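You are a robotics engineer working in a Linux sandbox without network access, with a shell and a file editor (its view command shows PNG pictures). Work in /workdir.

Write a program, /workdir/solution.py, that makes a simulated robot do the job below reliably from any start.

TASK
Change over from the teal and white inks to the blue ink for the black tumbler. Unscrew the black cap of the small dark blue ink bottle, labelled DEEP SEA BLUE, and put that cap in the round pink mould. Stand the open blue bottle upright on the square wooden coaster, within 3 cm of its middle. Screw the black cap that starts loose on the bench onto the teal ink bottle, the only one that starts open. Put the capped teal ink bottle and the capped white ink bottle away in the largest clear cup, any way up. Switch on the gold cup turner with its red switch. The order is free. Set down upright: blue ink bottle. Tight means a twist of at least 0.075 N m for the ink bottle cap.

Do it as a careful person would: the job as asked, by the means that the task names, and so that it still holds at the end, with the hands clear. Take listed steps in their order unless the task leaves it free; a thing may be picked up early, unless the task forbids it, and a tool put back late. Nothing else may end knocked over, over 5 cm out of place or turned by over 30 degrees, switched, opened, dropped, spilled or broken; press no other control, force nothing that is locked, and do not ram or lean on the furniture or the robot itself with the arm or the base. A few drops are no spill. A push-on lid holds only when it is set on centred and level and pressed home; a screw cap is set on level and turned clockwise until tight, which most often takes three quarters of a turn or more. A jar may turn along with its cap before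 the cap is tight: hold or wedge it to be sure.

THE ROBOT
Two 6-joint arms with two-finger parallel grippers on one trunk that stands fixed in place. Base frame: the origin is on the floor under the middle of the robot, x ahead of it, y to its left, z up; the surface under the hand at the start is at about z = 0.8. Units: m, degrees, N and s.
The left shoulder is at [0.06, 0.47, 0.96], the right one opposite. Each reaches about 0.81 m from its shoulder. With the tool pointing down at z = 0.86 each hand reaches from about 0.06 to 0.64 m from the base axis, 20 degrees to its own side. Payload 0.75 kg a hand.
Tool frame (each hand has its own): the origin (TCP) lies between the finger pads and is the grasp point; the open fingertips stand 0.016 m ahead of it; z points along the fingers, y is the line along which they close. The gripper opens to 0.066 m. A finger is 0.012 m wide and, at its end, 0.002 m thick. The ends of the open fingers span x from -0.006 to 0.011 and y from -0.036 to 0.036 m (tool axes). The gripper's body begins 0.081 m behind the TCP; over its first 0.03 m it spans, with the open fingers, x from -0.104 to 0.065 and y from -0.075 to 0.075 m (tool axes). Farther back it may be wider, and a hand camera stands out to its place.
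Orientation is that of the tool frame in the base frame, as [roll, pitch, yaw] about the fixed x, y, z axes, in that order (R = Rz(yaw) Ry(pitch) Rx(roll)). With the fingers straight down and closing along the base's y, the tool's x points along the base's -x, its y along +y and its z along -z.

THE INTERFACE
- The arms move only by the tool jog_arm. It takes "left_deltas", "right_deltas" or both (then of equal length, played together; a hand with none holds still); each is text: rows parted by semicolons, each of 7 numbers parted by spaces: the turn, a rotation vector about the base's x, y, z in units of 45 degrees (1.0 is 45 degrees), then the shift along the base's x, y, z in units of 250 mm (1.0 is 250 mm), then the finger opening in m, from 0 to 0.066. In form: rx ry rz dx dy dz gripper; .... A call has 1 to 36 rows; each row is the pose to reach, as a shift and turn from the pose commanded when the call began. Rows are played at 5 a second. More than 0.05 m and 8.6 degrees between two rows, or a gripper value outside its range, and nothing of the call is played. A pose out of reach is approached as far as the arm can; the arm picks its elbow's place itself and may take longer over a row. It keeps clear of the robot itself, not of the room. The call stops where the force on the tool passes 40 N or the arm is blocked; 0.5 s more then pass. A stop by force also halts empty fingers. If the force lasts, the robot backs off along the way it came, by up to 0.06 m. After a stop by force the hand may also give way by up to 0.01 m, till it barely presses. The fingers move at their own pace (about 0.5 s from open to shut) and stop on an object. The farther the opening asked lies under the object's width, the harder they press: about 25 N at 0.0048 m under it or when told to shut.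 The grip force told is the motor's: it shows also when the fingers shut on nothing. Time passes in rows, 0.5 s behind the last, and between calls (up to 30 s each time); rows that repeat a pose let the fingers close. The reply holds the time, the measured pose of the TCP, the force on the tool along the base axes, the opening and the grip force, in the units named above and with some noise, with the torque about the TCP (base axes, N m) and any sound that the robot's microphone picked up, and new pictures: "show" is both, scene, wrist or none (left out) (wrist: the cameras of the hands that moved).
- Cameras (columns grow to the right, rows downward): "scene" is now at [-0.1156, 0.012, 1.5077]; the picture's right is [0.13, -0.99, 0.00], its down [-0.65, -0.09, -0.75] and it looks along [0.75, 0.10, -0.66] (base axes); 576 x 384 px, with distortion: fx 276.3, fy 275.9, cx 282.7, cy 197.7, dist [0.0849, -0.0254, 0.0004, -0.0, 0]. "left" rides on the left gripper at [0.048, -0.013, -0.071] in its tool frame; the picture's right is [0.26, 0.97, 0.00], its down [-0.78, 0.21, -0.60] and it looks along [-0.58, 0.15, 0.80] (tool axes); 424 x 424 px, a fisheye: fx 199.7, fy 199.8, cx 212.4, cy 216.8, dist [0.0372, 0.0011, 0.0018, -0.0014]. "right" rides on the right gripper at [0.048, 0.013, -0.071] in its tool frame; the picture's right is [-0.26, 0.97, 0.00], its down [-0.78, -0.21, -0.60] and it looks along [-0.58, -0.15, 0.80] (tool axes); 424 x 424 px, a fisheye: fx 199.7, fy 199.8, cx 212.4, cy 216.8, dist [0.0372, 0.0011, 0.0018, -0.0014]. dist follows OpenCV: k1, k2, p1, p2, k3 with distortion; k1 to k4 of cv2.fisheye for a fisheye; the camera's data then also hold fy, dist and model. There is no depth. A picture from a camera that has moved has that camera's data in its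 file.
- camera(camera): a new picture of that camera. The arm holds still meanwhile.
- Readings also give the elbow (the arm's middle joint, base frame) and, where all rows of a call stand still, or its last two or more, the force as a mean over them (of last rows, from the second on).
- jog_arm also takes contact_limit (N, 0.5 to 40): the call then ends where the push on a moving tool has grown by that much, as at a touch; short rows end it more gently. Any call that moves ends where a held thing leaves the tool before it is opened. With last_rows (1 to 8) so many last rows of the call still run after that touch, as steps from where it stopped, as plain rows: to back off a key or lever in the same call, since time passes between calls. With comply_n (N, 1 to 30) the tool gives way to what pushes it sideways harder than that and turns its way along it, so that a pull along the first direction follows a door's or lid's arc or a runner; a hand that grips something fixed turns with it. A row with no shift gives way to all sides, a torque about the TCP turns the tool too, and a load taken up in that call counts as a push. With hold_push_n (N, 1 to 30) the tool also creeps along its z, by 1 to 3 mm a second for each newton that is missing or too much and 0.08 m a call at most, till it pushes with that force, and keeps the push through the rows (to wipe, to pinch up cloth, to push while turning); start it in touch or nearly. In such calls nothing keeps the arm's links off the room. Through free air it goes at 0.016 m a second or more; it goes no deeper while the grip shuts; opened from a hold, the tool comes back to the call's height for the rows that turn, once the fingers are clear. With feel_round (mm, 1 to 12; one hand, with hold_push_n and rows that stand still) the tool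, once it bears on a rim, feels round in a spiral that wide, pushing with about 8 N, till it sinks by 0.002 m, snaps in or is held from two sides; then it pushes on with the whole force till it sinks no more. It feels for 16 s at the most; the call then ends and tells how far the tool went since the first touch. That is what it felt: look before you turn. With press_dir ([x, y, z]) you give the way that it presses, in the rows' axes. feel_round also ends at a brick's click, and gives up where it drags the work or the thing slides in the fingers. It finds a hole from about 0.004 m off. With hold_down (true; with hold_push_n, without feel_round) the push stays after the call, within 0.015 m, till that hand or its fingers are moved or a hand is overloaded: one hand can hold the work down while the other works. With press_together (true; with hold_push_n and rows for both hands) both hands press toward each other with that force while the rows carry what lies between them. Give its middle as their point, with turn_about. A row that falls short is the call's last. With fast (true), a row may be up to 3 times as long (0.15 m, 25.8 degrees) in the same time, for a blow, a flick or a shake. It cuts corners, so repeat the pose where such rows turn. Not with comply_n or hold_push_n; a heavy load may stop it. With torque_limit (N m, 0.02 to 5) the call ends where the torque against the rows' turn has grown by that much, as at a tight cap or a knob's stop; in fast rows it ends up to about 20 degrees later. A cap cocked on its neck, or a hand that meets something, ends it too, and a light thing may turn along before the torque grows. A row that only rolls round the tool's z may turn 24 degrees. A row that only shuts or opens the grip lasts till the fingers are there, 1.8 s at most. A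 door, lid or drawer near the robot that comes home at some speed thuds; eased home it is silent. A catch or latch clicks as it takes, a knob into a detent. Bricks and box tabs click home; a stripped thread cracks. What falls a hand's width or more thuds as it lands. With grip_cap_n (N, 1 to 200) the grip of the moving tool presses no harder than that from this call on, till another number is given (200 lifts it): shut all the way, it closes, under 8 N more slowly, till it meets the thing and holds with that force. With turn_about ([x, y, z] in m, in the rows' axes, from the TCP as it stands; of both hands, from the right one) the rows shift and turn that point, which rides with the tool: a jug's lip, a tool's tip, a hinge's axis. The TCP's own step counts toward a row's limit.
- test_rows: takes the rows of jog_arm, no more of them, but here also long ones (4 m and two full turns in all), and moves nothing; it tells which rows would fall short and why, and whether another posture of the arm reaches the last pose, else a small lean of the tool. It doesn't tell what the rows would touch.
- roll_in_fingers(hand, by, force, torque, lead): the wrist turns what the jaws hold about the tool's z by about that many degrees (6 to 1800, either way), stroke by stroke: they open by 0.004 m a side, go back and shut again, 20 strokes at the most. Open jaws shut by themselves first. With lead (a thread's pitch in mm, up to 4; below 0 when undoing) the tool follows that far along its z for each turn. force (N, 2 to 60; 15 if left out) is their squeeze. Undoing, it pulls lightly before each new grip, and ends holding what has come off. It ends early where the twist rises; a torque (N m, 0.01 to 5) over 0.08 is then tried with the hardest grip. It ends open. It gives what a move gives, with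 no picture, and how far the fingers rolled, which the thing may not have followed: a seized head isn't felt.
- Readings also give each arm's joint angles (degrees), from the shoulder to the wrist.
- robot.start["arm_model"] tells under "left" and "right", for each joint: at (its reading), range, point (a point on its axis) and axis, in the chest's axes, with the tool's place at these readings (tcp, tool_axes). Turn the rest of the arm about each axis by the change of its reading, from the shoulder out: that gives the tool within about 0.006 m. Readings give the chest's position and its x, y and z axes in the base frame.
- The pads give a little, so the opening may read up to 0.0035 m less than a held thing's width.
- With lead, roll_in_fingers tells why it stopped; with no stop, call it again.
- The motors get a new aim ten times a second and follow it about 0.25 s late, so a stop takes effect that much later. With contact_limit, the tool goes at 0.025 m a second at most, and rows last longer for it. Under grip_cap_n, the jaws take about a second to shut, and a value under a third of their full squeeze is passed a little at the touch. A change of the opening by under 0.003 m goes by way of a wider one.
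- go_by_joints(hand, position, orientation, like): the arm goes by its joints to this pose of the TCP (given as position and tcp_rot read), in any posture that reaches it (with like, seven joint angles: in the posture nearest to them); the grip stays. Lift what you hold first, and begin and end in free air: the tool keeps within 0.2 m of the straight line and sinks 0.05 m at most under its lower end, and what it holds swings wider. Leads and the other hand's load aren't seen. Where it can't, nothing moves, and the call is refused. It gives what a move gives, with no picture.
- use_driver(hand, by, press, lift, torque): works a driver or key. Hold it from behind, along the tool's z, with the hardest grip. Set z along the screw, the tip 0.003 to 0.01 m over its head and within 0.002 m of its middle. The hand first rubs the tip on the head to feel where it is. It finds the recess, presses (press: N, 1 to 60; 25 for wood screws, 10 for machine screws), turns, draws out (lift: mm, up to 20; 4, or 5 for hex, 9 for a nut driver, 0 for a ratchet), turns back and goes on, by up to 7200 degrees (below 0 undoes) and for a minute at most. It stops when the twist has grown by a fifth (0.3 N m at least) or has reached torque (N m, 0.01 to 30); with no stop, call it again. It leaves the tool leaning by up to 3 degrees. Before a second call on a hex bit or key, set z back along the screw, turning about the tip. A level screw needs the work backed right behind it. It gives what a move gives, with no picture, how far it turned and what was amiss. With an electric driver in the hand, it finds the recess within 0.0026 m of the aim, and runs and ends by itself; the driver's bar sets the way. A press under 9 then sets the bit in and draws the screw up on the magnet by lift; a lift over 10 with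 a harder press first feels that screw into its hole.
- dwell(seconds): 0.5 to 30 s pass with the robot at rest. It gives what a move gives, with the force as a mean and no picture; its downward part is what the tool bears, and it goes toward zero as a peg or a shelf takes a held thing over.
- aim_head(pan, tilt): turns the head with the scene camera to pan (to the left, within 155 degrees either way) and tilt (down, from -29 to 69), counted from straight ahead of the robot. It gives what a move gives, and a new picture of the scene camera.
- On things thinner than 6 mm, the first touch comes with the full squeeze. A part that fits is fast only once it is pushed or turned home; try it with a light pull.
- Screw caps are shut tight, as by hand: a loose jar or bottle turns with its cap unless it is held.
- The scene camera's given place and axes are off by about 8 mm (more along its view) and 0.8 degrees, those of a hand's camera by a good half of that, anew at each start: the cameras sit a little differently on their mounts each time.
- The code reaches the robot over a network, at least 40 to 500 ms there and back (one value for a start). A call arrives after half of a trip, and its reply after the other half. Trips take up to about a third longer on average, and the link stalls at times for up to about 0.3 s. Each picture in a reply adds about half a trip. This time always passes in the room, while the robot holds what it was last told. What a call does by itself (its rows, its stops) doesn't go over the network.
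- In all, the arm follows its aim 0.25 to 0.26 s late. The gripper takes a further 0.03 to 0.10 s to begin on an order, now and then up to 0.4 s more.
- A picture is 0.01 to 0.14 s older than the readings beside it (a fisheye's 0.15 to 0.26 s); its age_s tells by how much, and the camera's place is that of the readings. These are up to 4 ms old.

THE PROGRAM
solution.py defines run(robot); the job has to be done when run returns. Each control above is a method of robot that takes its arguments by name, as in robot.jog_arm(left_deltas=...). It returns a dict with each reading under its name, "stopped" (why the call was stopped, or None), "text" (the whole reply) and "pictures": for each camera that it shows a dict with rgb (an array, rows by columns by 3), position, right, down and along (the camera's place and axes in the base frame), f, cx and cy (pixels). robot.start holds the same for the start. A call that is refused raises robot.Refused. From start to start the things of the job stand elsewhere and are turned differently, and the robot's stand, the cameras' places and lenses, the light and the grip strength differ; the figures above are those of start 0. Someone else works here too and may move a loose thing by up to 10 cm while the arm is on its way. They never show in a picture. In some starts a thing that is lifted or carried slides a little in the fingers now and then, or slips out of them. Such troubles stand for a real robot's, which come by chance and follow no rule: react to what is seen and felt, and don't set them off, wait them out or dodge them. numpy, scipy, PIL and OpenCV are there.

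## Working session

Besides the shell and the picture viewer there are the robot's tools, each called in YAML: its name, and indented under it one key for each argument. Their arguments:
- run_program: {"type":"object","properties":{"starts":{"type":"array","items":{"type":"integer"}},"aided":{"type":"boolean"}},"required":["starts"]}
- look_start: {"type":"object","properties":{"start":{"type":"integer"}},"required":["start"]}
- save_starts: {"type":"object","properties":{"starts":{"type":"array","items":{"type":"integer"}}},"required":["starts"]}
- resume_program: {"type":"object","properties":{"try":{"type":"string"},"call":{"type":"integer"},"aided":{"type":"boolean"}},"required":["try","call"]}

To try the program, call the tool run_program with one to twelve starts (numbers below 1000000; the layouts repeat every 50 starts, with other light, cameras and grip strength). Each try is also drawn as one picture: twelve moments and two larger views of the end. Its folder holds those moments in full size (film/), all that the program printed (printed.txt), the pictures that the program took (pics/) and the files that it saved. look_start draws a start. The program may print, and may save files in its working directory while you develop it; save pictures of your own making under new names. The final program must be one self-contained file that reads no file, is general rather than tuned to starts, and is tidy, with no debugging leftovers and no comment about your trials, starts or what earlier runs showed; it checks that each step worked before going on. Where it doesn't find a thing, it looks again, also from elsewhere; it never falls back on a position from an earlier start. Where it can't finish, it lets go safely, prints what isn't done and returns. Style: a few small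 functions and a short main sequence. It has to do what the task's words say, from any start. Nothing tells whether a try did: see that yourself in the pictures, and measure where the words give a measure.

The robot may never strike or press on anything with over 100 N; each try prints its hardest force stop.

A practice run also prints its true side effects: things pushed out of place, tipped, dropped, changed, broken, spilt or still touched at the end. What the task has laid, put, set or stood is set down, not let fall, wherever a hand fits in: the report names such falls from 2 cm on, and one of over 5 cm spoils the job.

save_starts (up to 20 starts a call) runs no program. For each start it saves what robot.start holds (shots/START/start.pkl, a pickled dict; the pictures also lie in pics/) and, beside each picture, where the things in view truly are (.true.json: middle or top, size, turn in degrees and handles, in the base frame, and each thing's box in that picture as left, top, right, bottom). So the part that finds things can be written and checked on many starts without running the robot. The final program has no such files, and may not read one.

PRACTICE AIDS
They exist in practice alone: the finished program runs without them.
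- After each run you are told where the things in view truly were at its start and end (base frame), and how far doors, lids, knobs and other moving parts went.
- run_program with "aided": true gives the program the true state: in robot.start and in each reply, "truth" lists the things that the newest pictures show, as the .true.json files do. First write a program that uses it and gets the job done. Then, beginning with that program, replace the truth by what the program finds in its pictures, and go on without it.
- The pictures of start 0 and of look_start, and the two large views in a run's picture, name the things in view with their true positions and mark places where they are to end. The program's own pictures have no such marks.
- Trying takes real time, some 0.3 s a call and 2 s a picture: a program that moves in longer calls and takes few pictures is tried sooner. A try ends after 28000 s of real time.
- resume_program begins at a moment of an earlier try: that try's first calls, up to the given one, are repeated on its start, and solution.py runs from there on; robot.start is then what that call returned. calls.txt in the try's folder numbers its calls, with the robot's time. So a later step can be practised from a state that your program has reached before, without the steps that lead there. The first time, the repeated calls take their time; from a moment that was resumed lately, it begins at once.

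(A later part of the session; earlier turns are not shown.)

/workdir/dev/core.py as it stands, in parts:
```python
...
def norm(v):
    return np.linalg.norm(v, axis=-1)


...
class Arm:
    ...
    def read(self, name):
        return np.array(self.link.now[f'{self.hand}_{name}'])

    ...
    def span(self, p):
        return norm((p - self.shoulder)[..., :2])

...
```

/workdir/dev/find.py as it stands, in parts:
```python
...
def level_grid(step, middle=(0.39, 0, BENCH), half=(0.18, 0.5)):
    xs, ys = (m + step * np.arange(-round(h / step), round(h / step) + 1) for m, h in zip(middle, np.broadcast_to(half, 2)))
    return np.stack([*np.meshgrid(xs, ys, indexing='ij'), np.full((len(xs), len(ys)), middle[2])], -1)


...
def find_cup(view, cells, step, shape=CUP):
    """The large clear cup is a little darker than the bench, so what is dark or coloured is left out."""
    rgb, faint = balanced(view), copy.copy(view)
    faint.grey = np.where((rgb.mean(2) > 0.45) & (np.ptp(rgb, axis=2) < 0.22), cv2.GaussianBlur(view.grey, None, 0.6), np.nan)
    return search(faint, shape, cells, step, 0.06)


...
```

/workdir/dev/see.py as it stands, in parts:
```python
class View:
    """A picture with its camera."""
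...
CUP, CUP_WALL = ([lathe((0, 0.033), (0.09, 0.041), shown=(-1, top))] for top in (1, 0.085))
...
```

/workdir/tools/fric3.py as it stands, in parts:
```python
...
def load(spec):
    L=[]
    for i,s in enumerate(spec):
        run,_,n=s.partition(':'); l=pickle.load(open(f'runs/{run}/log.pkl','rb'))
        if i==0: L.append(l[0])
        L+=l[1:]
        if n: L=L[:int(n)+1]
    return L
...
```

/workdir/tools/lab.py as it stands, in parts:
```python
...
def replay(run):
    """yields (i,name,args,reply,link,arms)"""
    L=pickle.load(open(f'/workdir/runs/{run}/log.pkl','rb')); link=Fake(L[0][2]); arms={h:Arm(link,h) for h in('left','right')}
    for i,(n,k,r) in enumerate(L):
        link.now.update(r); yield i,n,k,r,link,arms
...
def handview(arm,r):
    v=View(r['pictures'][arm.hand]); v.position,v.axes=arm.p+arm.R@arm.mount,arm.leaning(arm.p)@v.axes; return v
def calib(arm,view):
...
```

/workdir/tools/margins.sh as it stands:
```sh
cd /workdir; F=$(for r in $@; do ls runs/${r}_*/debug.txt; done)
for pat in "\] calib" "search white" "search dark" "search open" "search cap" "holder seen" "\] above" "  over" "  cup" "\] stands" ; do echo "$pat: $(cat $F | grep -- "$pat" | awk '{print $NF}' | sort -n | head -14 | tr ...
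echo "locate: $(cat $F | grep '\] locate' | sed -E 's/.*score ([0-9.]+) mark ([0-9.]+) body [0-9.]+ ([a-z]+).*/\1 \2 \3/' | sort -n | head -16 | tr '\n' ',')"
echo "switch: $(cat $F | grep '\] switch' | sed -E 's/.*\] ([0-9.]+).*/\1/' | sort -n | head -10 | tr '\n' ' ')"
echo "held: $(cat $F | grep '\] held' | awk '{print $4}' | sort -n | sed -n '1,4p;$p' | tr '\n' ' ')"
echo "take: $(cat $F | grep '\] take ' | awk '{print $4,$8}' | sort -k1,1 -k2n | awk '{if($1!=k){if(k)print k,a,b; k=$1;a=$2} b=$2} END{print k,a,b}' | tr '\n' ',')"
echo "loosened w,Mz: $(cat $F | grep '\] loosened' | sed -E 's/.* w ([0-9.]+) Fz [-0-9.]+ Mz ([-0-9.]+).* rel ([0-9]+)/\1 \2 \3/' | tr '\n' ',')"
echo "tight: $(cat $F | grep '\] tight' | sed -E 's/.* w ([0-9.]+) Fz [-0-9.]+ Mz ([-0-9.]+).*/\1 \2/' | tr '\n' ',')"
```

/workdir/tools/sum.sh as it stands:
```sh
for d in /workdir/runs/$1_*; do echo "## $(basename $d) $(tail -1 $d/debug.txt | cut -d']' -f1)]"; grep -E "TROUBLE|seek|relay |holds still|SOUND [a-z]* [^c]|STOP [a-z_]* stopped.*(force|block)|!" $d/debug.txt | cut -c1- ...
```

run_program:
  starts: [51,54,50,52,55,57,59,60,62,63,65,66]
  aided: true

```text
start 51: the program ran to its end; ended at 557 s after 307 calls; force stops 0; side effects: none; picture: runs/032_start51/film.png
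truly, at the start (base frame, m): blue ink bottle middle [0.3, -0.1, 0.843], turned -90.0 degrees; coaster mould middle [0.306, -0.224, 0.807], turned 2.0 degrees; wooden coaster middle [0.448, -0.167, 0.806], turned 90.0 degrees; teal ink bottle middle [0.362, -0.01, 0.843], turned 66.0 degrees; large mixing cup middle [0.413, 0.185, 0.845], turned 74.0 degrees; white ink bottle middle [0.3, 0.25, 0.843], turned -90.0 degrees; turner switch middle [0.65, 0.254, 0.941], turned to -12.0 degrees (shut -12.0, open 12.0); ink bottle cap middle [0.3, 0.25, 0.873], turned -90.0 degrees; ink bottle cap middle [0.32, 0.13, 0.817], turned -90.0 degrees; ink bottle cap middle [0.596, -0.479, 0.873], turned -91.0 degrees; ink bottle cap middle [0.596, -0.429, 0.873], turned -69.0 degrees; ink bottle cap middle [0.597, -0.373, 0.873], turned -89.0 degrees; ink bottle cap middle [0.3, -0.1, 0.873], turned -90.0 degrees; mixing cup middle [0.515, 0.37, 0.833], turned -94.0 degrees; yellow ink bottle middle [0.596, -0.479, 0.843], turned -91.0 degrees; orange ink bottle middle [0.596, -0.429, 0.843], turned -69.0 degrees
truly, at the end (base frame, m): blue ink bottle middle [0.445, -0.165, 0.855], turned -43.0 degrees; coaster mould middle [0.306, -0.224, 0.807], turned 2.0 degrees; wooden coaster middle [0.448, -0.167, 0.806], turned 90.0 degrees; teal ink bottle middle [0.43, 0.195, 0.847], turned 29.0 degrees; large mixing cup middle [0.422, 0.185, 0.845], turned 76.0 degrees; white ink bottle middle [0.412, 0.172, 0.847], turned -86.0 degrees; turner switch middle [0.65, 0.254, 0.941], turned to 12.0 degrees (shut -12.0, open 12.0); mixing cup middle [0.525, 0.455, 0.833], turned -108.0 degrees; mixing cup middle [0.515, 0.37, 0.833], turned -94.0 degrees; ink bottle cap middle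 [0.596, -0.479, 0.873], turned -91.0 degrees; ink bottle cap middle [0.596, -0.429, 0.873], turned -69.0 degrees; ink bottle cap middle [0.301, -0.223, 0.821], turned -164.0 degrees; ink bottle cap middle [0.43, 0.195, 0.877], turned -89.0 degrees; sponge middle [0.52, 0.61, 0.816]; ink bottle cap middle [0.597, -0.373, 0.873], turned -89.0 degrees; ink bottle cap middle [0.412, 0.172, 0.877], turned -86.0 degrees
truly, parts that move: turner switch turns from -12 (shut) to 12 (open) degrees: -12 at the start, -12 to 12 on the way, 12 at the end; drive socket turns from 0 (shut) to 360 (open) degrees: 0 at the start, 0 to 91.9 on the way, 91.9 at the end

start 54: the program ran to its end; ended at 430 s after 306 calls; force stops 0; side effects: none; picture: runs/032_start54/film.png
truly, at the start (base frame, m): blue ink bottle middle [0.3, -0.1, 0.843], turned -90.0 degrees; coaster mould middle [0.296, -0.236, 0.807], turned -8.0 degrees; wooden coaster middle [0.45, -0.22, 0.806], turned -90.0 degrees; teal ink bottle middle [0.343, -0.035, 0.843], turned -95.0 degrees; large mixing cup middle [0.41, 0.196, 0.845], turned -115.0 degrees; white ink bottle middle [0.3, 0.25, 0.843], turned -90.0 degrees; turner switch middle [0.65, 0.254, 0.941], turned to -12.0 degrees (shut -12.0, open 12.0); ink bottle cap middle [0.3, 0.25, 0.873], turned -90.0 degrees; ink bottle cap middle [0.32, 0.13, 0.817], turned -90.0 degrees; ink bottle cap middle [0.3, -0.1, 0.873], turned -90.0 degrees; ink bottle cap middle [0.596, -0.479, 0.873], turned -91.0 degrees; ink bottle cap middle [0.596, -0.429, 0.873], turned -69.0 degrees; ink bottle cap middle [0.597, -0.373, 0.873], turned -89.0 degrees; drive socket middle [0.65, 0.203, 0.896], turned to 0.0 degrees (shut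 0.0, open 360.0); mixing cup middle [0.515, 0.37, 0.833], turned -94.0 degrees; yellow ink bottle middle [0.596, -0.479, 0.843], turned -91.0 degrees
truly, at the end (base frame, m): blue ink bottle middle [0.446, -0.221, 0.855], turned -52.0 degrees; coaster mould middle [0.296, -0.236, 0.807], turned -8.0 degrees; wooden coaster middle [0.45, -0.22, 0.806], turned -90.0 degrees; teal ink bottle middle [0.422, 0.202, 0.847], turned -129.0 degrees; large mixing cup middle [0.411, 0.192, 0.845], turned -104.0 degrees; white ink bottle middle [0.408, 0.176, 0.847], turned -85.0 degrees; turner switch middle [0.65, 0.254, 0.941], turned to 12.0 degrees (shut -12.0, open 12.0); mixing cup middle [0.525, 0.455, 0.833], turned -108.0 degrees; mixing cup middle [0.515, 0.37, 0.833], turned -94.0 degrees; ink bottle cap middle [0.292, -0.235, 0.821], turned -173.0 degrees; ink bottle cap middle [0.422, 0.202, 0.877], turned -90.0 degrees; ink bottle cap middle [0.596, -0.479, 0.873], turned -91.0 degrees; ink bottle cap middle [0.596, -0.429, 0.873], turned -69.0 degrees; sponge middle [0.52, 0.61, 0.816]; ink bottle cap middle [0.408, 0.176, 0.877], turned -85.0 degrees; ink bottle cap middle [0.597, -0.373, 0.873], turned -89.0 degrees
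truly, parts that move: turner switch turns from -12 (shut) to 12 (open) degrees: -12 at the start, -12 to 12 on the way, 12 at the end; drive socket turns from 0 (shut) to 360 (open) degrees: 0 at the start, 0 to 80.9 on the way, 80.9 at the end

start 50: the program ran to its end; ended at 462 s after 299 calls; force stops 0; side effects: none; picture: runs/032_start50/film.png
truly, at the start (base frame, m): blue ink bottle middle [0.35, -0.1, 0.843], turned -90.0 degrees; coaster mould middle [0.326, -0.243, 0.807], turned -90.0 degrees; wooden coaster middle [0.474, -0.162, 0.806], turned -152.0 degrees; teal ink bottle middle [0.326, -0.028, 0.843], turned -60.0 degrees; large mixing cup middle [0.461, 0.237, 0.845], turned 61.0 degrees; white ink bottle middle [0.35, 0.25, 0.843], turned -90.0 degrees; turner switch middle [0.7, 0.254, 0.941], turned to -12.0 degrees (shut -12.0, open 12.0); ink bottle cap middle [0.35, 0.25, 0.873], turned -90.0 degrees; ink bottle cap middle [0.37, 0.13, 0.817], turned -90.0 degrees; ink bottle cap middle [0.35, -0.1, 0.873], turned -90.0 degrees
truly, at the end (base frame, m): blue ink bottle middle [0.47, -0.167, 0.855], turned -44.0 degrees; coaster mould middle [0.326, -0.243, 0.807], turned -90.0 degrees; wooden coaster middle [0.474, -0.162, 0.806], turned -152.0 degrees; teal ink bottle middle [0.473, 0.253, 0.847], turned -91.0 degrees; large mixing cup middle [0.466, 0.238, 0.845], turned 63.0 degrees; white ink bottle middle [0.46, 0.224, 0.847], turned -81.0 degrees; turner switch middle [0.7, 0.254, 0.941], turned to 12.0 degrees (shut -12.0, open 12.0); ink bottle cap middle [0.473, 0.253, 0.877], turned -137.0 degrees; ink bottle cap middle [0.319, -0.246, 0.821], turned -169.0 degrees; ink bottle cap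 middle [0.46, 0.224, 0.877], turned -81.0 degrees; mixing cup middle [0.575, 0.455, 0.833], turned -108.0 degrees; mixing cup middle [0.565, 0.37, 0.833], turned -94.0 degrees; sponge middle [0.57, 0.61, 0.816]; ink bottle cap middle [0.646, -0.479, 0.873], turned -91.0 degrees; ink bottle cap middle [0.646, -0.429, 0.873], turned -69.0 degrees; ink bottle cap middle [0.647, -0.373, 0.873], turned -89.0 degrees
truly, parts that move: turner switch turns from -12 (shut) to 12 (open) degrees: -12 at the start, -12 to 12 on the way, 12 at the end; drive socket turns from 0 (shut) to 360 (open) degrees: 0 at the start, 0 to 83.6 on the way, 83.6 at the end

start 52: the program ran to its end; ended at 446 s after 300 calls; force stops 0; side effects: none; picture: runs/032_start52/film.png
truly, at the start (base frame, m): blue ink bottle middle [0.3, -0.1, 0.843], turned -90.0 degrees; coaster mould middle [0.255, -0.237, 0.807], turned -176.0 degrees; wooden coaster middle [0.414, -0.278, 0.806], turned 74.0 degrees; teal ink bottle middle [0.444, 0.056, 0.843], turned 59.0 degrees; large mixing cup middle [0.401, 0.185, 0.845], turned -41.0 degrees; white ink bottle middle [0.3, 0.25, 0.843], turned -90.0 degrees; turner switch middle [0.65, 0.254, 0.941], turned to -12.0 degrees (shut -12.0, open 12.0); ink bottle cap middle [0.3, 0.25, 0.873], turned -90.0 degrees; ink bottle cap middle [0.32, 0.13, 0.817], turned -90.0 degrees; ink bottle cap middle [0.596, -0.479, 0.873], turned -91.0 degrees; ink bottle cap middle [0.596, -0.429, 0.873], turned -69.0 degrees; ink bottle cap middle [0.3, -0.1, 0.873], turned -90.0 degrees; ink bottle cap middle [0.597, -0.373, 0.873], turned -89.0 degrees; mixing cup middle [0.515, 0.37, 0.833], turned -94.0 degrees; drive socket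 middle [0.65, 0.203, 0.896], turned to 0.0 degrees (shut 0.0, open 360.0); yellow ink bottle middle [0.596, -0.479, 0.843], turned -91.0 degrees
truly, at the end (base frame, m): blue ink bottle middle [0.408, -0.281, 0.855], turned -54.0 degrees; coaster mould middle [0.255, -0.237, 0.807], turned -176.0 degrees; wooden coaster middle [0.414, -0.278, 0.806], turned 74.0 degrees; teal ink bottle middle [0.419, 0.197, 0.847], turned 11.0 degrees; large mixing cup middle [0.408, 0.185, 0.845], turned -43.0 degrees; white ink bottle middle [0.398, 0.172, 0.847], turned -90.0 degrees; turner switch middle [0.65, 0.254, 0.941], turned to 12.0 degrees (shut -12.0, open 12.0); mixing cup middle [0.525, 0.455, 0.833], turned -108.0 degrees; mixing cup middle [0.515, 0.37, 0.833], turned -94.0 degrees; ink bottle cap middle [0.25, -0.241, 0.821], turned -166.0 degrees; ink bottle cap middle [0.419, 0.197, 0.877], turned -89.0 degrees; ink bottle cap middle [0.596, -0.479, 0.873], turned -91.0 degrees; ink bottle cap middle [0.596, -0.429, 0.873], turned -69.0 degrees; sponge middle [0.52, 0.61, 0.816]; ink bottle cap middle [0.398, 0.172, 0.877], turned -90.0 degrees; ink bottle cap middle [0.597, -0.373, 0.873], turned -89.0 degrees
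truly, parts that move: turner switch turns from -12 (shut) to 12 (open) degrees: -12 at the start, -12 to 12 on the way, 12 at the end; drive socket turns from 0 (shut) to 360 (open) degrees: 0 at the start, 0 to 82.9 on the way, 82.9 at the end

start 55: the program ran to its end; ended at 471 s after 295 calls; force stops 0; side effects: none; picture: runs/032_start55/film.png
truly, at the start (base frame, m): blue ink bottle middle [0.3, -0.15, 0.843], turned -90.0 degrees; coaster mould middle [0.281, -0.427, 0.807], turned -15.0 degrees; wooden coaster middle [0.338, -0.241, 0.806], turned -87.0 degrees; teal ink bottle middle [0.424, -0.134, 0.843], turned 148.0 degrees; large mixing cup middle [0.33, 0.274, 0.845], turned 4.0 degrees; white ink bottle middle [0.3, 0.2, 0.843], turned -90.0 degrees; turner switch middle [0.65, 0.204, 0.941], turned to -12.0 degrees (shut -12.0, open 12.0); ink bottle cap middle [0.3, -0.15, 0.873], turned -90.0 degrees; ink bottle cap middle [0.3, 0.2, 0.873], turned -90.0 degrees; ink bottle cap middle [0.32, 0.08, 0.817], turned -90.0 degrees
truly, at the end (base frame, m): blue ink bottle middle [0.34, -0.233, 0.855], turned -33.0 degrees; coaster mould middle [0.282, -0.421, 0.807], turned -16.0 degrees; wooden coaster middle [0.339, -0.24, 0.806], turned -87.0 degrees; teal ink bottle middle [0.348, 0.282, 0.847], turned 123.0 degrees; large mixing cup middle [0.338, 0.269, 0.845], turned 6.0 degrees; white ink bottle middle [0.33, 0.256, 0.847], turned -91.0 degrees; turner switch middle [0.651, 0.204, 0.941], turned to 12.0 degrees (shut -12.0, open 12.0); ink bottle cap middle [0.283, -0.415, 0.821], turned 166.0 degrees; ink bottle cap middle [0.348, 0.282, 0.877], turned 32.0 degrees; ink bottle cap middle [0.33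, 0.256, 0.877], turned -91.0 degrees; mixing cup middle [0.525, 0.405, 0.833], turned -108.0 degrees; sponge middle [0.52, 0.56, 0.816]; ink bottle cap middle [0.595, -0.479, 0.873], turned -69.0 degrees; mixing cup middle [0.515, 0.32, 0.833], turned -94.0 degrees; ink bottle cap middle [0.596, -0.529, 0.873], turned -91.0 degrees; ink bottle cap middle [0.597, -0.423, 0.873], turned -89.0 degrees
truly, parts that move: turner switch turns from -12 (shut) to 12 (open) degrees: -12 at the start, -12 to 12 on the way, 12 at the end; drive socket turns from 0 (shut) to 360 (open) degrees: 0 at the start, 0 to 85.4 on the way, 85.4 at the end; kitchen scale tare button slides from 0 (shut) to 2 (open) mm: -0 at the start, -0 to -0 on the way, -0 at the end

start 57: the program ran to its end; ended at 436 s after 303 calls; force stops 0; side effects: none; picture: runs/032_start57/film.png
truly, at the start (base frame, m): blue ink bottle middle [0.35, -0.1, 0.843], turned -90.0 degrees; coaster mould middle [0.344, -0.287, 0.807], turned 3.0 degrees; wooden coaster middle [0.483, -0.137, 0.806], turned -118.0 degrees; teal ink bottle middle [0.473, 0.063, 0.843], turned 167.0 degrees; large mixing cup middle [0.455, 0.376, 0.845], turned -30.0 degrees; white ink bottle middle [0.35, 0.25, 0.843], turned -90.0 degrees; turner switch middle [0.7, 0.254, 0.941], turned to -12.0 degrees (shut -12.0, open 12.0); ink bottle cap middle [0.35, 0.25, 0.873], turned -90.0 degrees; ink bottle cap middle [0.37, 0.13, 0.817], turned -90.0 degrees; ink bottle cap middle [0.35, -0.1, 0.873], turned -90.0 degrees
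truly, at the end (base frame, m): blue ink bottle middle [0.483, -0.138, 0.855], turned -30.0 degrees; coaster mould middle [0.345, -0.287, 0.807], turned 3.0 degrees; wooden coaster middle [0.483, -0.137, 0.806], turned -118.0 degrees; teal ink bottle middle [0.463, 0.391, 0.847], turned 138.0 degrees; large mixing cup middle [0.46, 0.378, 0.845], turned -26.0 degrees; white ink bottle middle [0.458, 0.362, 0.847], turned -60.0 degrees; turner switch middle [0.7, 0.254, 0.941], turned to 12.0 degrees (shut -12.0, open 12.0); ink bottle cap middle [0.463, 0.391, 0.877], turned -74.0 degrees; ink bottle cap middle [0.458, 0.362, 0.877], turned -60.0 degrees; ink bottle cap middle [0.336, -0.288, 0.821], turned -170.0 degrees; mixing cup middle [0.575, 0.455, 0.833], turned -108.0 degrees; mixing cup middle [0.565, 0.37, 0.833], turned -94.0 degrees; sponge middle [0.57, 0.61, 0.816]; ink bottle cap middle [0.646, -0.479, 0.873], turned -91.0 degrees; ink bottle cap middle [0.646, -0.429, 0.873], turned -69.0 degrees; ink bottle cap middle [0.647, -0.373, 0.873], turned -89.0 degrees
truly, parts that move: turner switch turns from -12 (shut) to 12 (open) degrees: -12 at the start, -12 to 12 on the way, 12 at the end; drive socket turns from 0 (shut) to 360 (open) degrees: 0 at the start, 0 to 82.6 on the way, 82.6 at the end; kitchen scale tare button slides from 0 (shut) to 2 (open) mm: -0 at the start, -0 to -0 on the way, -0 at the end

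start 59: the program ran to its end; ended at 450 s after 312 calls; force stops 0; side effects: none; picture: runs/032_start59/film.png
truly, at the start (base frame, m): blue ink bottle middle [0.3, -0.15, 0.843], turned -90.0 degrees; coaster mould middle [0.264, -0.413, 0.807], turned 25.0 degrees; wooden coaster middle [0.411, -0.261, 0.806], turned 3.0 degrees; teal ink bottle middle [0.407, -0.116, 0.843], turned 42.0 degrees; large mixing cup middle [0.388, 0.257, 0.845], turned 71.0 degrees; white ink bottle middle [0.3, 0.2, 0.843], turned -90.0 degrees; turner switch middle [0.65, 0.204, 0.941], turned to -12.0 degrees (shut -12.0, open 12.0); ink bottle cap middle [0.3, -0.15, 0.873], turned -90.0 degrees; ink bottle cap middle [0.3, 0.2, 0.873], turned -90.0 degrees; ink bottle cap middle [0.32, 0.08, 0.817], turned -90.0 degrees
truly, at the end (base frame, m): blue ink bottle middle [0.417, -0.257, 0.855], turned -36.0 degrees; coaster mould middle [0.266, -0.407, 0.807], turned 25.0 degrees; wooden coaster middle [0.411, -0.26, 0.806], turned 3.0 degrees; teal ink bottle middle [0.406, 0.271, 0.847], turned 15.0 degrees; large mixing cup middle [0.397, 0.258, 0.845], turned 67.0 degrees; white ink bottle middle [0.389, 0.244, 0.847], turned -83.0 degrees; turner switch middle [0.65, 0.204, 0.941], turned to 12.0 degrees (shut -12.0, open 12.0); ink bottle cap middle [0.27, -0.405, 0.821], turned 175.0 degrees; ink bottle cap middle [0.406, 0.271, 0.877], turned -42.0 degrees; ink bottle cap middle [0.389, 0.244, 0.877], turned -83.0 degrees; mixing cup middle [0.525, 0.405, 0.833], turned -108.0 degrees; sponge middle [0.52, 0.56, 0.816]; mixing cup middle [0.515, 0.32, 0.833], turned -94.0 degrees; ink bottle cap middle [0.596, -0.479, 0.873], turned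 -69.0 degrees; ink bottle cap middle [0.597, -0.423, 0.873], turned -89.0 degrees; ink bottle cap middle [0.596, -0.529, 0.873], turned -91.0 degrees
truly, parts that move: turner switch turns from -12 (shut) to 12 (open) degrees: -12 at the start, -12 to 12 on the way, 12 at the end; drive socket turns from 0 (shut) to 360 (open) degrees: 0 at the start, 0 to 77.8 on the way, 77.8 at the end; kitchen scale tare button slides from 0 (shut) to 2 (open) mm: -0 at the start, -0 to -0 on the way, -0 at the end

start 60: the program ran to its end; ended at 376 s after 261 calls; force stops 0; side effects: none; picture: runs/032_start60/film.png
truly, at the start (base frame, m): blue ink bottle middle [0.3, -0.15, 0.843], turned -90.0 degrees; coaster mould middle [0.322, -0.439, 0.807], turned 61.0 degrees; wooden coaster middle [0.419, -0.273, 0.806], turned -174.0 degrees; teal ink bottle middle [0.45, 0.1, 0.843], turned 93.0 degrees; large mixing cup middle [0.393, 0.199, 0.845], turned -145.0 degrees; white ink bottle middle [0.3, 0.2, 0.843], turned -90.0 degrees; turner switch middle [0.65, 0.204, 0.941], turned to -12.0 degrees (shut -12.0, open 12.0); ink bottle cap middle [0.3, 0.2, 0.873], turned -90.0 degrees; ink bottle cap middle [0.3, -0.15, 0.873], turned -90.0 degrees; ink bottle cap middle [0.32, 0.08, 0.817], turned -90.0 degrees; mixing cup middle [0.515, 0.32, 0.833], turned -94.0 degrees
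truly, at the end (base frame, m): blue ink bottle middle [0.424, -0.268, 0.855], turned -43.0 degrees; coaster mould middle [0.323, -0.434, 0.807], turned 61.0 degrees; wooden coaster middle [0.42, -0.273, 0.806], turned -174.0 degrees; teal ink bottle middle [0.41, 0.208, 0.847], turned 43.0 degrees; large mixing cup middle [0.399, 0.197, 0.845], turned -147.0 degrees; white ink bottle middle [0.388, 0.186, 0.847], turned -74.0 degrees; turner switch middle [0.65, 0.204, 0.941], turned to 12.0 degrees (shut -12.0, open 12.0); ink bottle cap middle [0.325, -0.428, 0.821], turned 160.0 degrees; mixing cup middle [0.525, 0.405, 0.833], turned -108.0 degrees; ink bottle cap middle [0.41, 0.208, 0.877], turned -125.0 degrees; sponge middle [0.52, 0.56, 0.816]; ink bottle cap middle [0.388, 0.186, 0.877], turned -74.0 degrees; mixing cup middle [0.515, 0.32, 0.833], turned -94.0 degrees; ink bottle cap middle [0.596, -0.479, 0.873], turned -69.0 degrees; ink bottle cap middle [0.596, -0.529, 0.873], turned -91.0 degrees; ink bottle cap middle [0.597, -0.423, 0.873], turned -89.0 degrees
truly, parts that move: turner switch turns from -12 (shut) to 12 (open) degrees: -12 at the start, -12 to 12 on the way, 12 at the end; drive socket turns from 0 (shut) to 360 (open) degrees: 0 at the start, 0 to 78.4 on the way, 78.4 at the end; kitchen scale tare button slides from 0 (shut) to 2 (open) mm: -0 at the start, -0 to -0 on the way, -0 at the end

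start 62: the program ran to its end; ended at 479 s after 299 calls; force stops 0; side effects: none; picture: runs/032_start62/film.png
truly, at the start (base frame, m): blue ink bottle middle [0.35, -0.15, 0.843], turned -90.0 degrees; coaster mould middle [0.421, -0.404, 0.807], turned 128.0 degrees; wooden coaster middle [0.475, -0.199, 0.806], turned -11.0 degrees; teal ink bottle middle [0.45, -0.083, 0.843], turned -130.0 degrees; large mixing cup middle [0.438, 0.083, 0.845], turned -92.0 degrees; white ink bottle middle [0.35, 0.2, 0.843], turned -90.0 degrees; turner switch middle [0.7, 0.204, 0.941], turned to -12.0 degrees (shut -12.0, open 12.0); ink bottle cap middle [0.35, -0.15, 0.873], turned -90.0 degrees; ink bottle cap middle [0.35, 0.2, 0.873], turned -90.0 degrees; ink bottle cap middle [0.37, 0.08, 0.817], turned -90.0 degrees
truly, at the end (base frame, m): blue ink bottle middle [0.481, -0.196, 0.855], turned -35.0 degrees; coaster mould middle [0.422, -0.404, 0.807], turned 128.0 degrees; wooden coaster middle [0.476, -0.199, 0.806], turned -10.0 degrees; teal ink bottle middle [0.453, 0.092, 0.847], turned -153.0 degrees; large mixing cup middle [0.442, 0.082, 0.845], turned -94.0 degrees; white ink bottle middle [0.432, 0.069, 0.847], turned -99.0 degrees; turner switch middle [0.701, 0.204, 0.941], turned to 12.0 degrees (shut -12.0, open 12.0); ink bottle cap middle [0.427, -0.404, 0.821], turned 167.0 degrees; mixing cup middle [0.575, 0.405, 0.833], turned -108.0 degrees; sponge middle [0.57, 0.56, 0.816]; mixing cup middle [0.565, 0.32, 0.833], turned -94.0 degrees; ink bottle cap middle [0.645, -0.479, 0.873], turned -69.0 degrees; ink bottle cap middle [0.647, -0.423, 0.873], turned -89.0 degrees; ink bottle cap middle [0.646,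 -0.529, 0.873], turned -91.0 degrees; used cup middle [0.55, 0.675, 0.833], turned -110.0 degrees; orange ink bottle middle [0.645, -0.479, 0.843], turned -69.0 degrees
truly, parts that move: turner switch turns from -12 (shut) to 12 (open) degrees: -12 at the start, -12 to 12 on the way, 12 at the end; drive socket turns from 0 (shut) to 360 (open) degrees: 0 at the start, 0 to 81.7 on the way, 81.7 at the end; kitchen scale tare button slides from 0 (shut) to 2 (open) mm: -0 at the start, -0 to -0 on the way, -0 at the end

start 63: the program ran to its end; ended at 550 s after 313 calls; force stops 0; side effects: none; picture: runs/032_start63/film.png
truly, at the start (base frame, m): blue ink bottle middle [0.3, -0.1, 0.843], turned -90.0 degrees; coaster mould middle [0.288, -0.194, 0.807], turned 179.0 degrees; wooden coaster middle [0.412, -0.224, 0.806], turned -172.0 degrees; teal ink bottle middle [0.446, -0.03, 0.843], turned 111.0 degrees; large mixing cup middle [0.427, 0.187, 0.845], turned 176.0 degrees; white ink bottle middle [0.3, 0.25, 0.843], turned -90.0 degrees; turner switch middle [0.65, 0.254, 0.941], turned to -12.0 degrees (shut -12.0, open 12.0); ink bottle cap middle [0.3, 0.25, 0.873], turned -90.0 degrees; ink bottle cap middle [0.32, 0.13, 0.817], turned -90.0 degrees; ink bottle cap middle [0.596, -0.479, 0.873], turned -91.0 degrees; ink bottle cap middle [0.3, -0.1, 0.873], turned -90.0 degrees; ink bottle cap middle [0.596, -0.429, 0.873], turned -69.0 degrees; ink bottle cap middle [0.597, -0.373, 0.873], turned -89.0 degrees; mixing cup middle [0.515, 0.37, 0.833], turned -94.0 degrees; drive socket middle [0.65, 0.203, 0.896], turned to 0.0 degrees (shut 0.0, open 360.0); yellow ink bottle middle [0.596, -0.479, 0.843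], turned -91.0 degrees
truly, at the end (base frame, m): blue ink bottle middle [0.403, -0.229, 0.855], turned -50.0 degrees; coaster mould middle [0.289, -0.193, 0.807], turned 179.0 degrees; wooden coaster middle [0.412, -0.224, 0.806], turned -172.0 degrees; teal ink bottle middle [0.442, 0.199, 0.847], turned 76.0 degrees; large mixing cup middle [0.433, 0.187, 0.845], turned -180.0 degrees; white ink bottle middle [0.426, 0.173, 0.847], turned -71.0 degrees; turner switch middle [0.65, 0.254, 0.941], turned to 12.0 degrees (shut -12.0, open 12.0); mixing cup middle [0.525, 0.455, 0.833], turned -108.0 degrees; mixing cup middle [0.515, 0.37, 0.833], turned -94.0 degrees; ink bottle cap middle [0.596, -0.479, 0.873], turned -91.0 degrees; ink bottle cap middle [0.596, -0.429, 0.873], turned -69.0 degrees; ink bottle cap middle [0.442, 0.199, 0.877], turned -82.0 degrees; sponge middle [0.52, 0.61, 0.816]; ink bottle cap middle [0.597, -0.373, 0.873], turned -89.0 degrees; ink bottle cap middle [0.426, 0.173, 0.877], turned -71.0 degrees; ink bottle cap middle [0.285, -0.197, 0.821], turned -162.0 degrees
truly, parts that move: turner switch turns from -12 (shut) to 12 (open) degrees: -12 at the start, -12 to 12 on the way, 12 at the end; drive socket turns from 0 (shut) to 360 (open) degrees: 0 at the start, 0 to 89.3 on the way, 89.3 at the end

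start 65: the program ran to its end; ended at 442 s after 265 calls; force stops 0; side effects: none; picture: runs/032_start65/film.png
truly, at the start (base frame, m): blue ink bottle middle [0.35, -0.1, 0.843], turned -90.0 degrees; coaster mould middle [0.31, -0.279, 0.807], turned 83.0 degrees; wooden coaster middle [0.446, -0.24, 0.806], turned 162.0 degrees; teal ink bottle middle [0.423, 0.116, 0.843], turned -74.0 degrees; large mixing cup middle [0.431, 0.374, 0.845], turned -7.0 degrees; white ink bottle middle [0.35, 0.25, 0.843], turned -90.0 degrees; turner switch middle [0.7, 0.254, 0.941], turned to -12.0 degrees (shut -12.0, open 12.0); ink bottle cap middle [0.35, 0.25, 0.873], turned -90.0 degrees; ink bottle cap middle [0.37, 0.13, 0.817], turned -90.0 degrees; ink bottle cap middle [0.35, -0.1, 0.873], turned -90.0 degrees; ink bottle cap middle [0.646, -0.479, 0.873], turned -91.0 degrees
truly, at the end (base frame, m): blue ink bottle middle [0.438, -0.238, 0.855], turned -47.0 degrees; coaster mould middle [0.308, -0.276, 0.807], turned 84.0 degrees; wooden coaster middle [0.446, -0.24, 0.806], turned 162.0 degrees; teal ink bottle middle [0.44, 0.391, 0.847], turned -97.0 degrees; large mixing cup middle [0.436, 0.376, 0.845], turned -7.0 degrees; white ink bottle middle [0.434, 0.362, 0.847], turned -69.0 degrees; turner switch middle [0.7, 0.254, 0.941], turned to 12.0 degrees (shut -12.0, open 12.0); ink bottle cap middle [0.44, 0.391, 0.877], turned 10.0 degrees; ink bottle cap middle [0.434, 0.362, 0.877], turned -69.0 degrees; ink bottle cap middle [0.303, -0.27, 0.821], turned -162.0 degrees; mixing cup middle [0.575, 0.455, 0.833], turned -108.0 degrees; mixing cup middle [0.565, 0.37, 0.833], turned -94.0 degrees; ink bottle cap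 middle [0.646, -0.479, 0.873], turned -91.0 degrees; ink bottle cap middle [0.646, -0.429, 0.873], turned -69.0 degrees; sponge middle [0.57, 0.61, 0.816]; ink bottle cap middle [0.647, -0.373, 0.873], turned -89.0 degrees
truly, parts that move: turner switch turns from -12 (shut) to 12 (open) degrees: -12 at the start, -12 to 12 on the way, 12 at the end; drive socket turns from 0 (shut) to 360 (open) degrees: 0 at the start, 0 to 85.4 on the way, 85.4 at the end; kitchen scale tare button slides from 0 (shut) to 2 (open) mm: -0 at the start, -0 to -0 on the way, -0 at the end

start 66: the program ran to its end; ended at 398 s after 268 calls; force stops 0; side effects: none; picture: runs/032_start66/film.png
truly, at the start (base frame, m): blue ink bottle middle [0.3, -0.05, 0.843], turned -90.0 degrees; coaster mould middle [0.269, -0.277, 0.807], turned -69.0 degrees; wooden coaster middle [0.414, -0.275, 0.806], turned -85.0 degrees; teal ink bottle middle [0.281, 0.123, 0.843], turned 171.0 degrees; large mixing cup middle [0.403, 0.406, 0.845], turned 6.0 degrees; white ink bottle middle [0.3, 0.3, 0.843], turned -90.0 degrees; turner switch middle [0.65, 0.304, 0.941], turned to -12.0 degrees (shut -12.0, open 12.0); ink bottle cap middle [0.3, 0.3, 0.873], turned -90.0 degrees; ink bottle cap middle [0.32, 0.18, 0.817], turned -90.0 degrees; ink bottle cap middle [0.3, -0.05, 0.873], turned -90.0 degrees; ink bottle cap middle [0.596, -0.429, 0.873], turned -91.0 degrees; ink bottle cap middle [0.596, -0.379, 0.873], turned -69.0 degrees; ink bottle cap middle [0.597, -0.323, 0.873], turned -89.0 degrees; yellow ink bottle middle [0.596, -0.429, 0.843], turned -91.0 degrees
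truly, at the end (base frame, m): blue ink bottle middle [0.408, -0.28, 0.855], turned -34.0 degrees; coaster mould middle [0.269, -0.277, 0.807], turned -69.0 degrees; wooden coaster middle [0.414, -0.275, 0.806], turned -85.0 degrees; teal ink bottle middle [0.415, 0.425, 0.847], turned 157.0 degrees; large mixing cup middle [0.41, 0.41, 0.845], turned 4.0 degrees; white ink bottle middle [0.407, 0.395, 0.847], turned -69.0 degrees; turner switch middle [0.65, 0.304, 0.941], turned to 12.0 degrees (shut -12.0, open 12.0); ink bottle cap middle [0.415, 0.425, 0.877], turned 88.0 degrees; ink bottle cap middle [0.407, 0.395, 0.877], turned -69.0 degrees; ink bottle cap middle [0.268, -0.281, 0.821], turned -151.0 degrees; mixing cup middle [0.515, 0.42, 0.833], turned -94.0 degrees; mixing cup middle [0.525, 0.505, 0.833], turned -108.0 degrees; ink bottle cap middle [0.596, -0.429, 0.873], turned -91.0 degrees; ink bottle cap middle [0.596, -0.379, 0.873], turned -69.0 degrees; ink bottle cap middle [0.597, -0.323, 0.873], turned -89.0 degrees; sponge middle [0.52, 0.66, 0.816]
truly, parts that move: turner switch turns from -12 (shut) to 12 (open) degrees: -12 at the start, -12 to 12 on the way, 12 at the end; drive socket turns from 0 (shut) to 360 (open) degrees: 0 at the start, 0 to 81.5 on the way, 81.5 at the end; kitchen scale tare button slides from 0 (shut) to 2 (open) mm: -0 at the start, -0 to -0 on the way, -0 at the end
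```

```bash
cd /workdir; sh tools/sum.sh 032 110 | cut -c1-150; sh tools/margins.sh 032
```

```text
## 032_start50 [296 454s]
[164 247s] relay left 0.0 [ 0.3265 -0.0238  0.7997] [0.31   0.01   0.7997] True
h 0.07 h 0.98 row 7 
## 032_start51 [304 549s]
[171 305s] relay left 0.0 [ 0.3577 -0.0159  0.8013] [0.34   0.02   0.8013] True
h -0.01 h 0.99 row 8 
## 032_start52 [297 439s]
[159 232s] relay left 0.0 [0.4425 0.0517 0.8   ] [0.4  0.07 0.8 ] True
h 0.02 h 0.99 row 9 
## 032_start54 [303 423s]
[165 227s] relay left 0.0 [ 0.3419 -0.0322  0.8015] [0.32   0.01   0.8015] True
h 0.04 h 0.97 row 8 
## 032_start55 [292 464s]
[157 243s] relay right 0.0 [ 0.4241 -0.1336  0.8004] [0.31   0.01   0.8004] True
h 0.0 h 0.98 row 7 
## 032_start57 [300 428s]
[165 232s] relay left 2.0 [0.4739 0.0648 0.7991] [0.44   0.11   0.7991] True
h 0.02 h 0.99 row 7 
## 032_start59 [309 443s]
[166 232s] relay right 0.0 [ 0.4107 -0.1191  0.7981] [0.31   0.01   0.7981] True
h -0.15 h 0.98 row 7 
## 032_start60 [258 369s]
h -0.09 h 0.98 row 10 
## 032_start62 [296 472s]
[156 242s] relay right 0.0 [ 0.4505 -0.0777  0.8001] [0.33   0.02   0.8001] True
h -0.26 h 0.95 row 8 
## 032_start63 [310 542s]
[170 290s] relay right 3.0 [ 0.4482 -0.0328  0.7987] [0.34   0.03   0.7987] True
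h 0.06 h 0.99 row 7 
## 032_start65 [262 434s]
h 0.18 h 0.97 row 8 
## 032_start66 [265 390s]
h -0.09 h 0.97 row 7 
\] calib: 0.86 0.88 0.89 0.92 0.92 0.95 0.95 0.97 0.97 0.97 0.98 0.98 0.98 0.99  n=24
search white: 0.88 0.9 0.91 0.93 0.93 0.94 0.94 0.94 0.95 0.95 0.95 0.95 0.96 0.97  n=16
search dark: 0.73 0.75 0.75 0.78 0.81 0.81 0.81 0.82 0.84 0.85 0.88 0.88 0.88 0.9  n=17
search open: 0.64 0.77 0.8 0.82 0.82 0.82 0.85 0.87 0.88 0.88 0.9 0.9 0.9 0.92  n=24
search cap: 0.92 0.97 0.97 0.98 0.99 1.0 1.0 1.0 1.0 1.0 1.0 1.0 1.0 1.0  n=15
holder seen: 0.48 0.53 0.58 0.63 0.63 0.63 0.64 0.64 0.65 0.65 0.65 0.65 0.66 0.67  n=48
\] above: 0.87 0.88 0.88 0.88 0.88 0.89 0.89 0.89 0.9 0.91 0.91 0.91 0.91 0.91  n=50
  over: 0.67 0.68 0.68 0.68 0.69 0.69 0.69 0.7 0.7 0.71 0.71 0.72 0.72 0.75  n=24
  cup: 0.7 0.75 0.77 0.81 0.86 0.86 0.87 0.88 0.88 0.89 0.9 0.91 0.92 0.93  n=96
\] stands: 0.61 0.67 0.7 0.73 0.74 0.75 0.76 0.76 0.77 0.77 0.78 0.78 0.78 0.79  n=48
locate: 0.63 1.0 open,0.66 1.0 dark,0.67 1.0 open,0.68 1.0 open,0.69 1.0 dark,0.69 1.0 open,0.7 1.0 dark,0.7 1.0 open,0.7 1.0 open,0.71 1.0 open,0.72 1.0 dark,0.72 1.0 open,0.73 1.0 dark,0.73 1.0 dark,0.73 1.0 open,0.73 1.0 open,
switch: 0.66 0.67 0.83 0.84 0.86 0.87 0.87 0.88 0.88 0.88 
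held: 0.0234 0.0235 0.0238 0.0239 0.0251 
take: cap 0.02 0.0211,dark 0.0205 0.0211,open 0.026 0.0267,white 0.0199 0.0209,
loosened w,Mz: 0.0208 -0.07 270,0.0205 -0.08 271,0.0208 -0.1 269,0.0209 -0.07 269,0.0207 -0.09 270,0.0207 -0.06 270,0.0211 -0.07 270,0.0209 -0.09 269,0.0205 -0.1 271,0.0206 -0.12 271,0.0203 -0.06 273,0.0207 -0.05 270,
tight: 0.0207 -0.19,0.02 -0.15,0.0204 -0.16,0.0202 -0.12,0.0203 -0.16,0.0206 -0.19,0.0209 -0.16,0.0204 -0.15,0.0202 -0.19,0.0204 -0.16,0.0202 -0.21,0.02 -0.16,
```

```bash
cd /workdir && ls shots | tr '\n' ' '; python3 - <<'E'
import json,glob,numpy as np
rows={}
for s in range(30):
    th={}
    for f in glob.glob(f'/workdir/shots/{s}/pics/*.true.json'):
        d=json.load(open(f)); d=d if isinstance(d,list) else d.get('things',d.get('truth'))
        for t in d: th[t['name']]=t
    if 'turner switch' not in th: continue
    sw=np.array(th['turner switch']['centre']); off=sw[:2]-[.65,.254]
    for n,sh in(('wooden coaster',-.47),('coaster mould',-.47),('large mixing cup',.47),('teal ink bottle',.47)):
        if n in th:
            p=np.array(th[n]['centre'])[:2]; rows.setdefault(n,[]).append([*(p-off),np.hypot(p[0]-.06,p[1]-sh),*off])
for n,r in rows.items():
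    r=np.array(r); print(n,len(r),'rel x',r[:,0].min().round(3),r[:,0].max().round(3),'rel y',r[:,1].min().round(3),r[:,1].max().round(3),'span',np.sort(r[:,2])[-6:].round(3))
r=np.array(rows['wooden coaster']); print(np.round(r[np.argsort(r[:,1])][:,[0,1,3,4]],2).tolist())
r=np.array(rows['large mixing cup']); print(np.round(r[np.argsort(r[:,1])][:,[0,1,3,4]],2).tolist())
E
```

```text
0 1 10 11 12 13 14 15 16 17 18 19 2 20 21 22 23 24 25 26 27 28 29 3 4 5 6 7 8 9 wooden coaster 30 rel x 0.338 0.45 rel y -0.334 -0.095 span [0.496 0.502 0.515 0.516 0.518 0.538]
coaster mould 30 rel x 0.246 0.371 rel y -0.389 -0.194 span [0.35  0.352 0.354 0.358 0.359 0.367]
large mixing cup 30 rel x 0.33 0.448 rel y 0.13 0.376 span [0.503 0.514 0.525 0.534 0.541 0.548]
teal ink bottle 30 rel x 0.261 0.45 rel y -0.084 0.183 span [0.652 0.677 0.681 0.684 0.685 0.705]
[[0.42, -0.33, 0.0, -0.05], [0.43, -0.33, 0.0, 0.0], [0.41, -0.32, 0.0, 0.05], [0.41, -0.31, 0.0, 0.0], [0.43, -0.3, 0.05, -0.05], [0.41, -0.28, 0.0, 0.0], [0.4, -0.24, 0.05, 0.0], [0.44, -0.22, 0.05, -0.05], [0.41, -0.22, 0.0, 0.0], [0.42, -0.22, 0.0, -0.05], [0.45, -0.22, 0.0, 0.0], [0.45, -0.22, 0.0, 0.0], [0.44, -0.21, 0.0, 0.0], [0.41, -0.21, 0.0, -0.05], [0.42, -0.19, 0.0, 0.05], [0.34, -0.19, 0.0, -0.05], [0.44, -0.19, 0.05, 0.0], [0.42, -0.19, 0.0, -0.1], [0.38, -0.18, 0.05, 0.0], [0.44, -0.17, 0.0, 0.0], [0.42, -0.17, 0.0, 0.0], [0.45, -0.17, 0.0, 0.0], [0.42, -0.16, 0.05, 0.0], [0.43, -0.15, 0.05, -0.05], [0.43, -0.14, 0.05, 0.0], [0.43, -0.13, 0.0, -0.1], [0.39, -0.12, 0.0, -0.1], [0.42, -0.12, 0.0, 0.0], [0.43, -0.11, 0.0, 0.0], [0.41, -0.09, 0.0, -0.05]]
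[[0.4, 0.13, 0.05, 0.0], [0.39, 0.13, 0.05, -0.05], [0.45, 0.15, 0.0, 0.0], [0.44, 0.15, 0.05, 0.0], [0.39, 0.16, 0.0, 0.0], [0.43, 0.17, 0.0, -0.1], [0.41, 0.17, 0.0, 0.0], [0.4, 0.18, 0.0, 0.0], [0.41, 0.18, 0.0, 0.0], [0.4, 0.18, 0.0, 0.0], [0.43, 0.19, 0.0, 0.0], [0.41, 0.2, 0.0, 0.0], [0.43, 0.2, 0.05, -0.05], [0.39, 0.21, 0.0, -0.05], [0.42, 0.24, 0.0, 0.0], [0.41, 0.24, 0.05, 0.0], [0.39, 0.25, 0.0, -0.05], [0.44, 0.27, 0.0, -0.1], [0.39, 0.28, 0.0, 0.0], [0.39, 0.31, 0.0, -0.05], [0.39, 0.31, 0.0, 0.0], [0.41, 0.31, 0.0, 0.0], [0.4, 0.32, 0.05, -0.05], [0.33, 0.32, 0.0, -0.05], [0.4, 0.34, 0.0, -0.1], [0.4, 0.36, 0.0, 0.05], [0.4, 0.37, 0.0, -0.05], [0.38, 0.37, 0.05, 0.0], [0.4, 0.38, 0.0, 0.05], [0.41, 0.38, 0.05, 0.0]]
```

```bash
cd /workdir && cat > tools/t_cupwide.py <<'E'
exec(open('/workdir/tools/lab.py').read())
import sys
bad=0;n=0;marg=[]
for d in sorted(glob.glob('/workdir/runs/02[7-9]_*')+glob.glob('/workdir/runs/032_*')):
    seen=0
    for i,nm,k,r,link,arms in replay(d.split('/')[-1]):
        if k.get('tag')=='survey':
            seen+=1
            if seen not in(1,3): continue
            t=[t for t in r['truth'] if t['name']=='large mixing cup']
            if not t: continue
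            v=View(r['pictures']['scene']); cells=level_grid(0.04); c=np.array(t[0]['centre'])
            p,s=find_cup(v,cells[arms['left'].span(cells)<0.68],0.04,CUP_WALL)
            cc=cells[(arms['left'].span(cells)<0.68)&(norm((cells-c)[...,:2])>0.09)]
            q,s2=find_cup(v,cc,0.04,CUP_WALL)
            n+=1; marg.append((round(s-s2,2),round(s,2),d[-11:],seen,q.round(2)[:2].tolist(),round(float(arms['left'].span(q)),2)))
            if norm((p-c)[:2])>0.05: bad+=1; print('BAD',d[-11:],seen,p,c,s)
print(n,bad); [print(m) for m in sorted(marg)[:8]]
E
time python3 tools/t_cupwide.py
```

```text
79 0
(np.float64(0.08), np.float64(0.96), '027_start16', 1, [0.6, 0.07], 0.67)
(np.float64(0.09), np.float64(1.0), '029_start13', 3, [0.6, 0.01], 0.71)
(np.float64(0.1), np.float64(1.0), '032_start63', 3, [0.6, -0.01], 0.72)
(np.float64(0.11), np.float64(1.0), '029_start13', 1, [0.6, 0.0], 0.71)
(np.float64(0.11), np.float64(1.0), '029_start51', 1, [0.41, -0.13], 0.69)
(np.float64(0.11), np.float64(1.0), '032_start51', 1, [0.41, -0.13], 0.69)
(np.float64(0.12), np.float64(1.0), '029_start51', 3, [0.41, -0.13], 0.69)
(np.float64(0.12), np.float64(1.0), '032_start51', 3, [0.41, -0.13], 0.69)
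real	0m48.144s
user	0m44.618s
sys	0m1.629s
```

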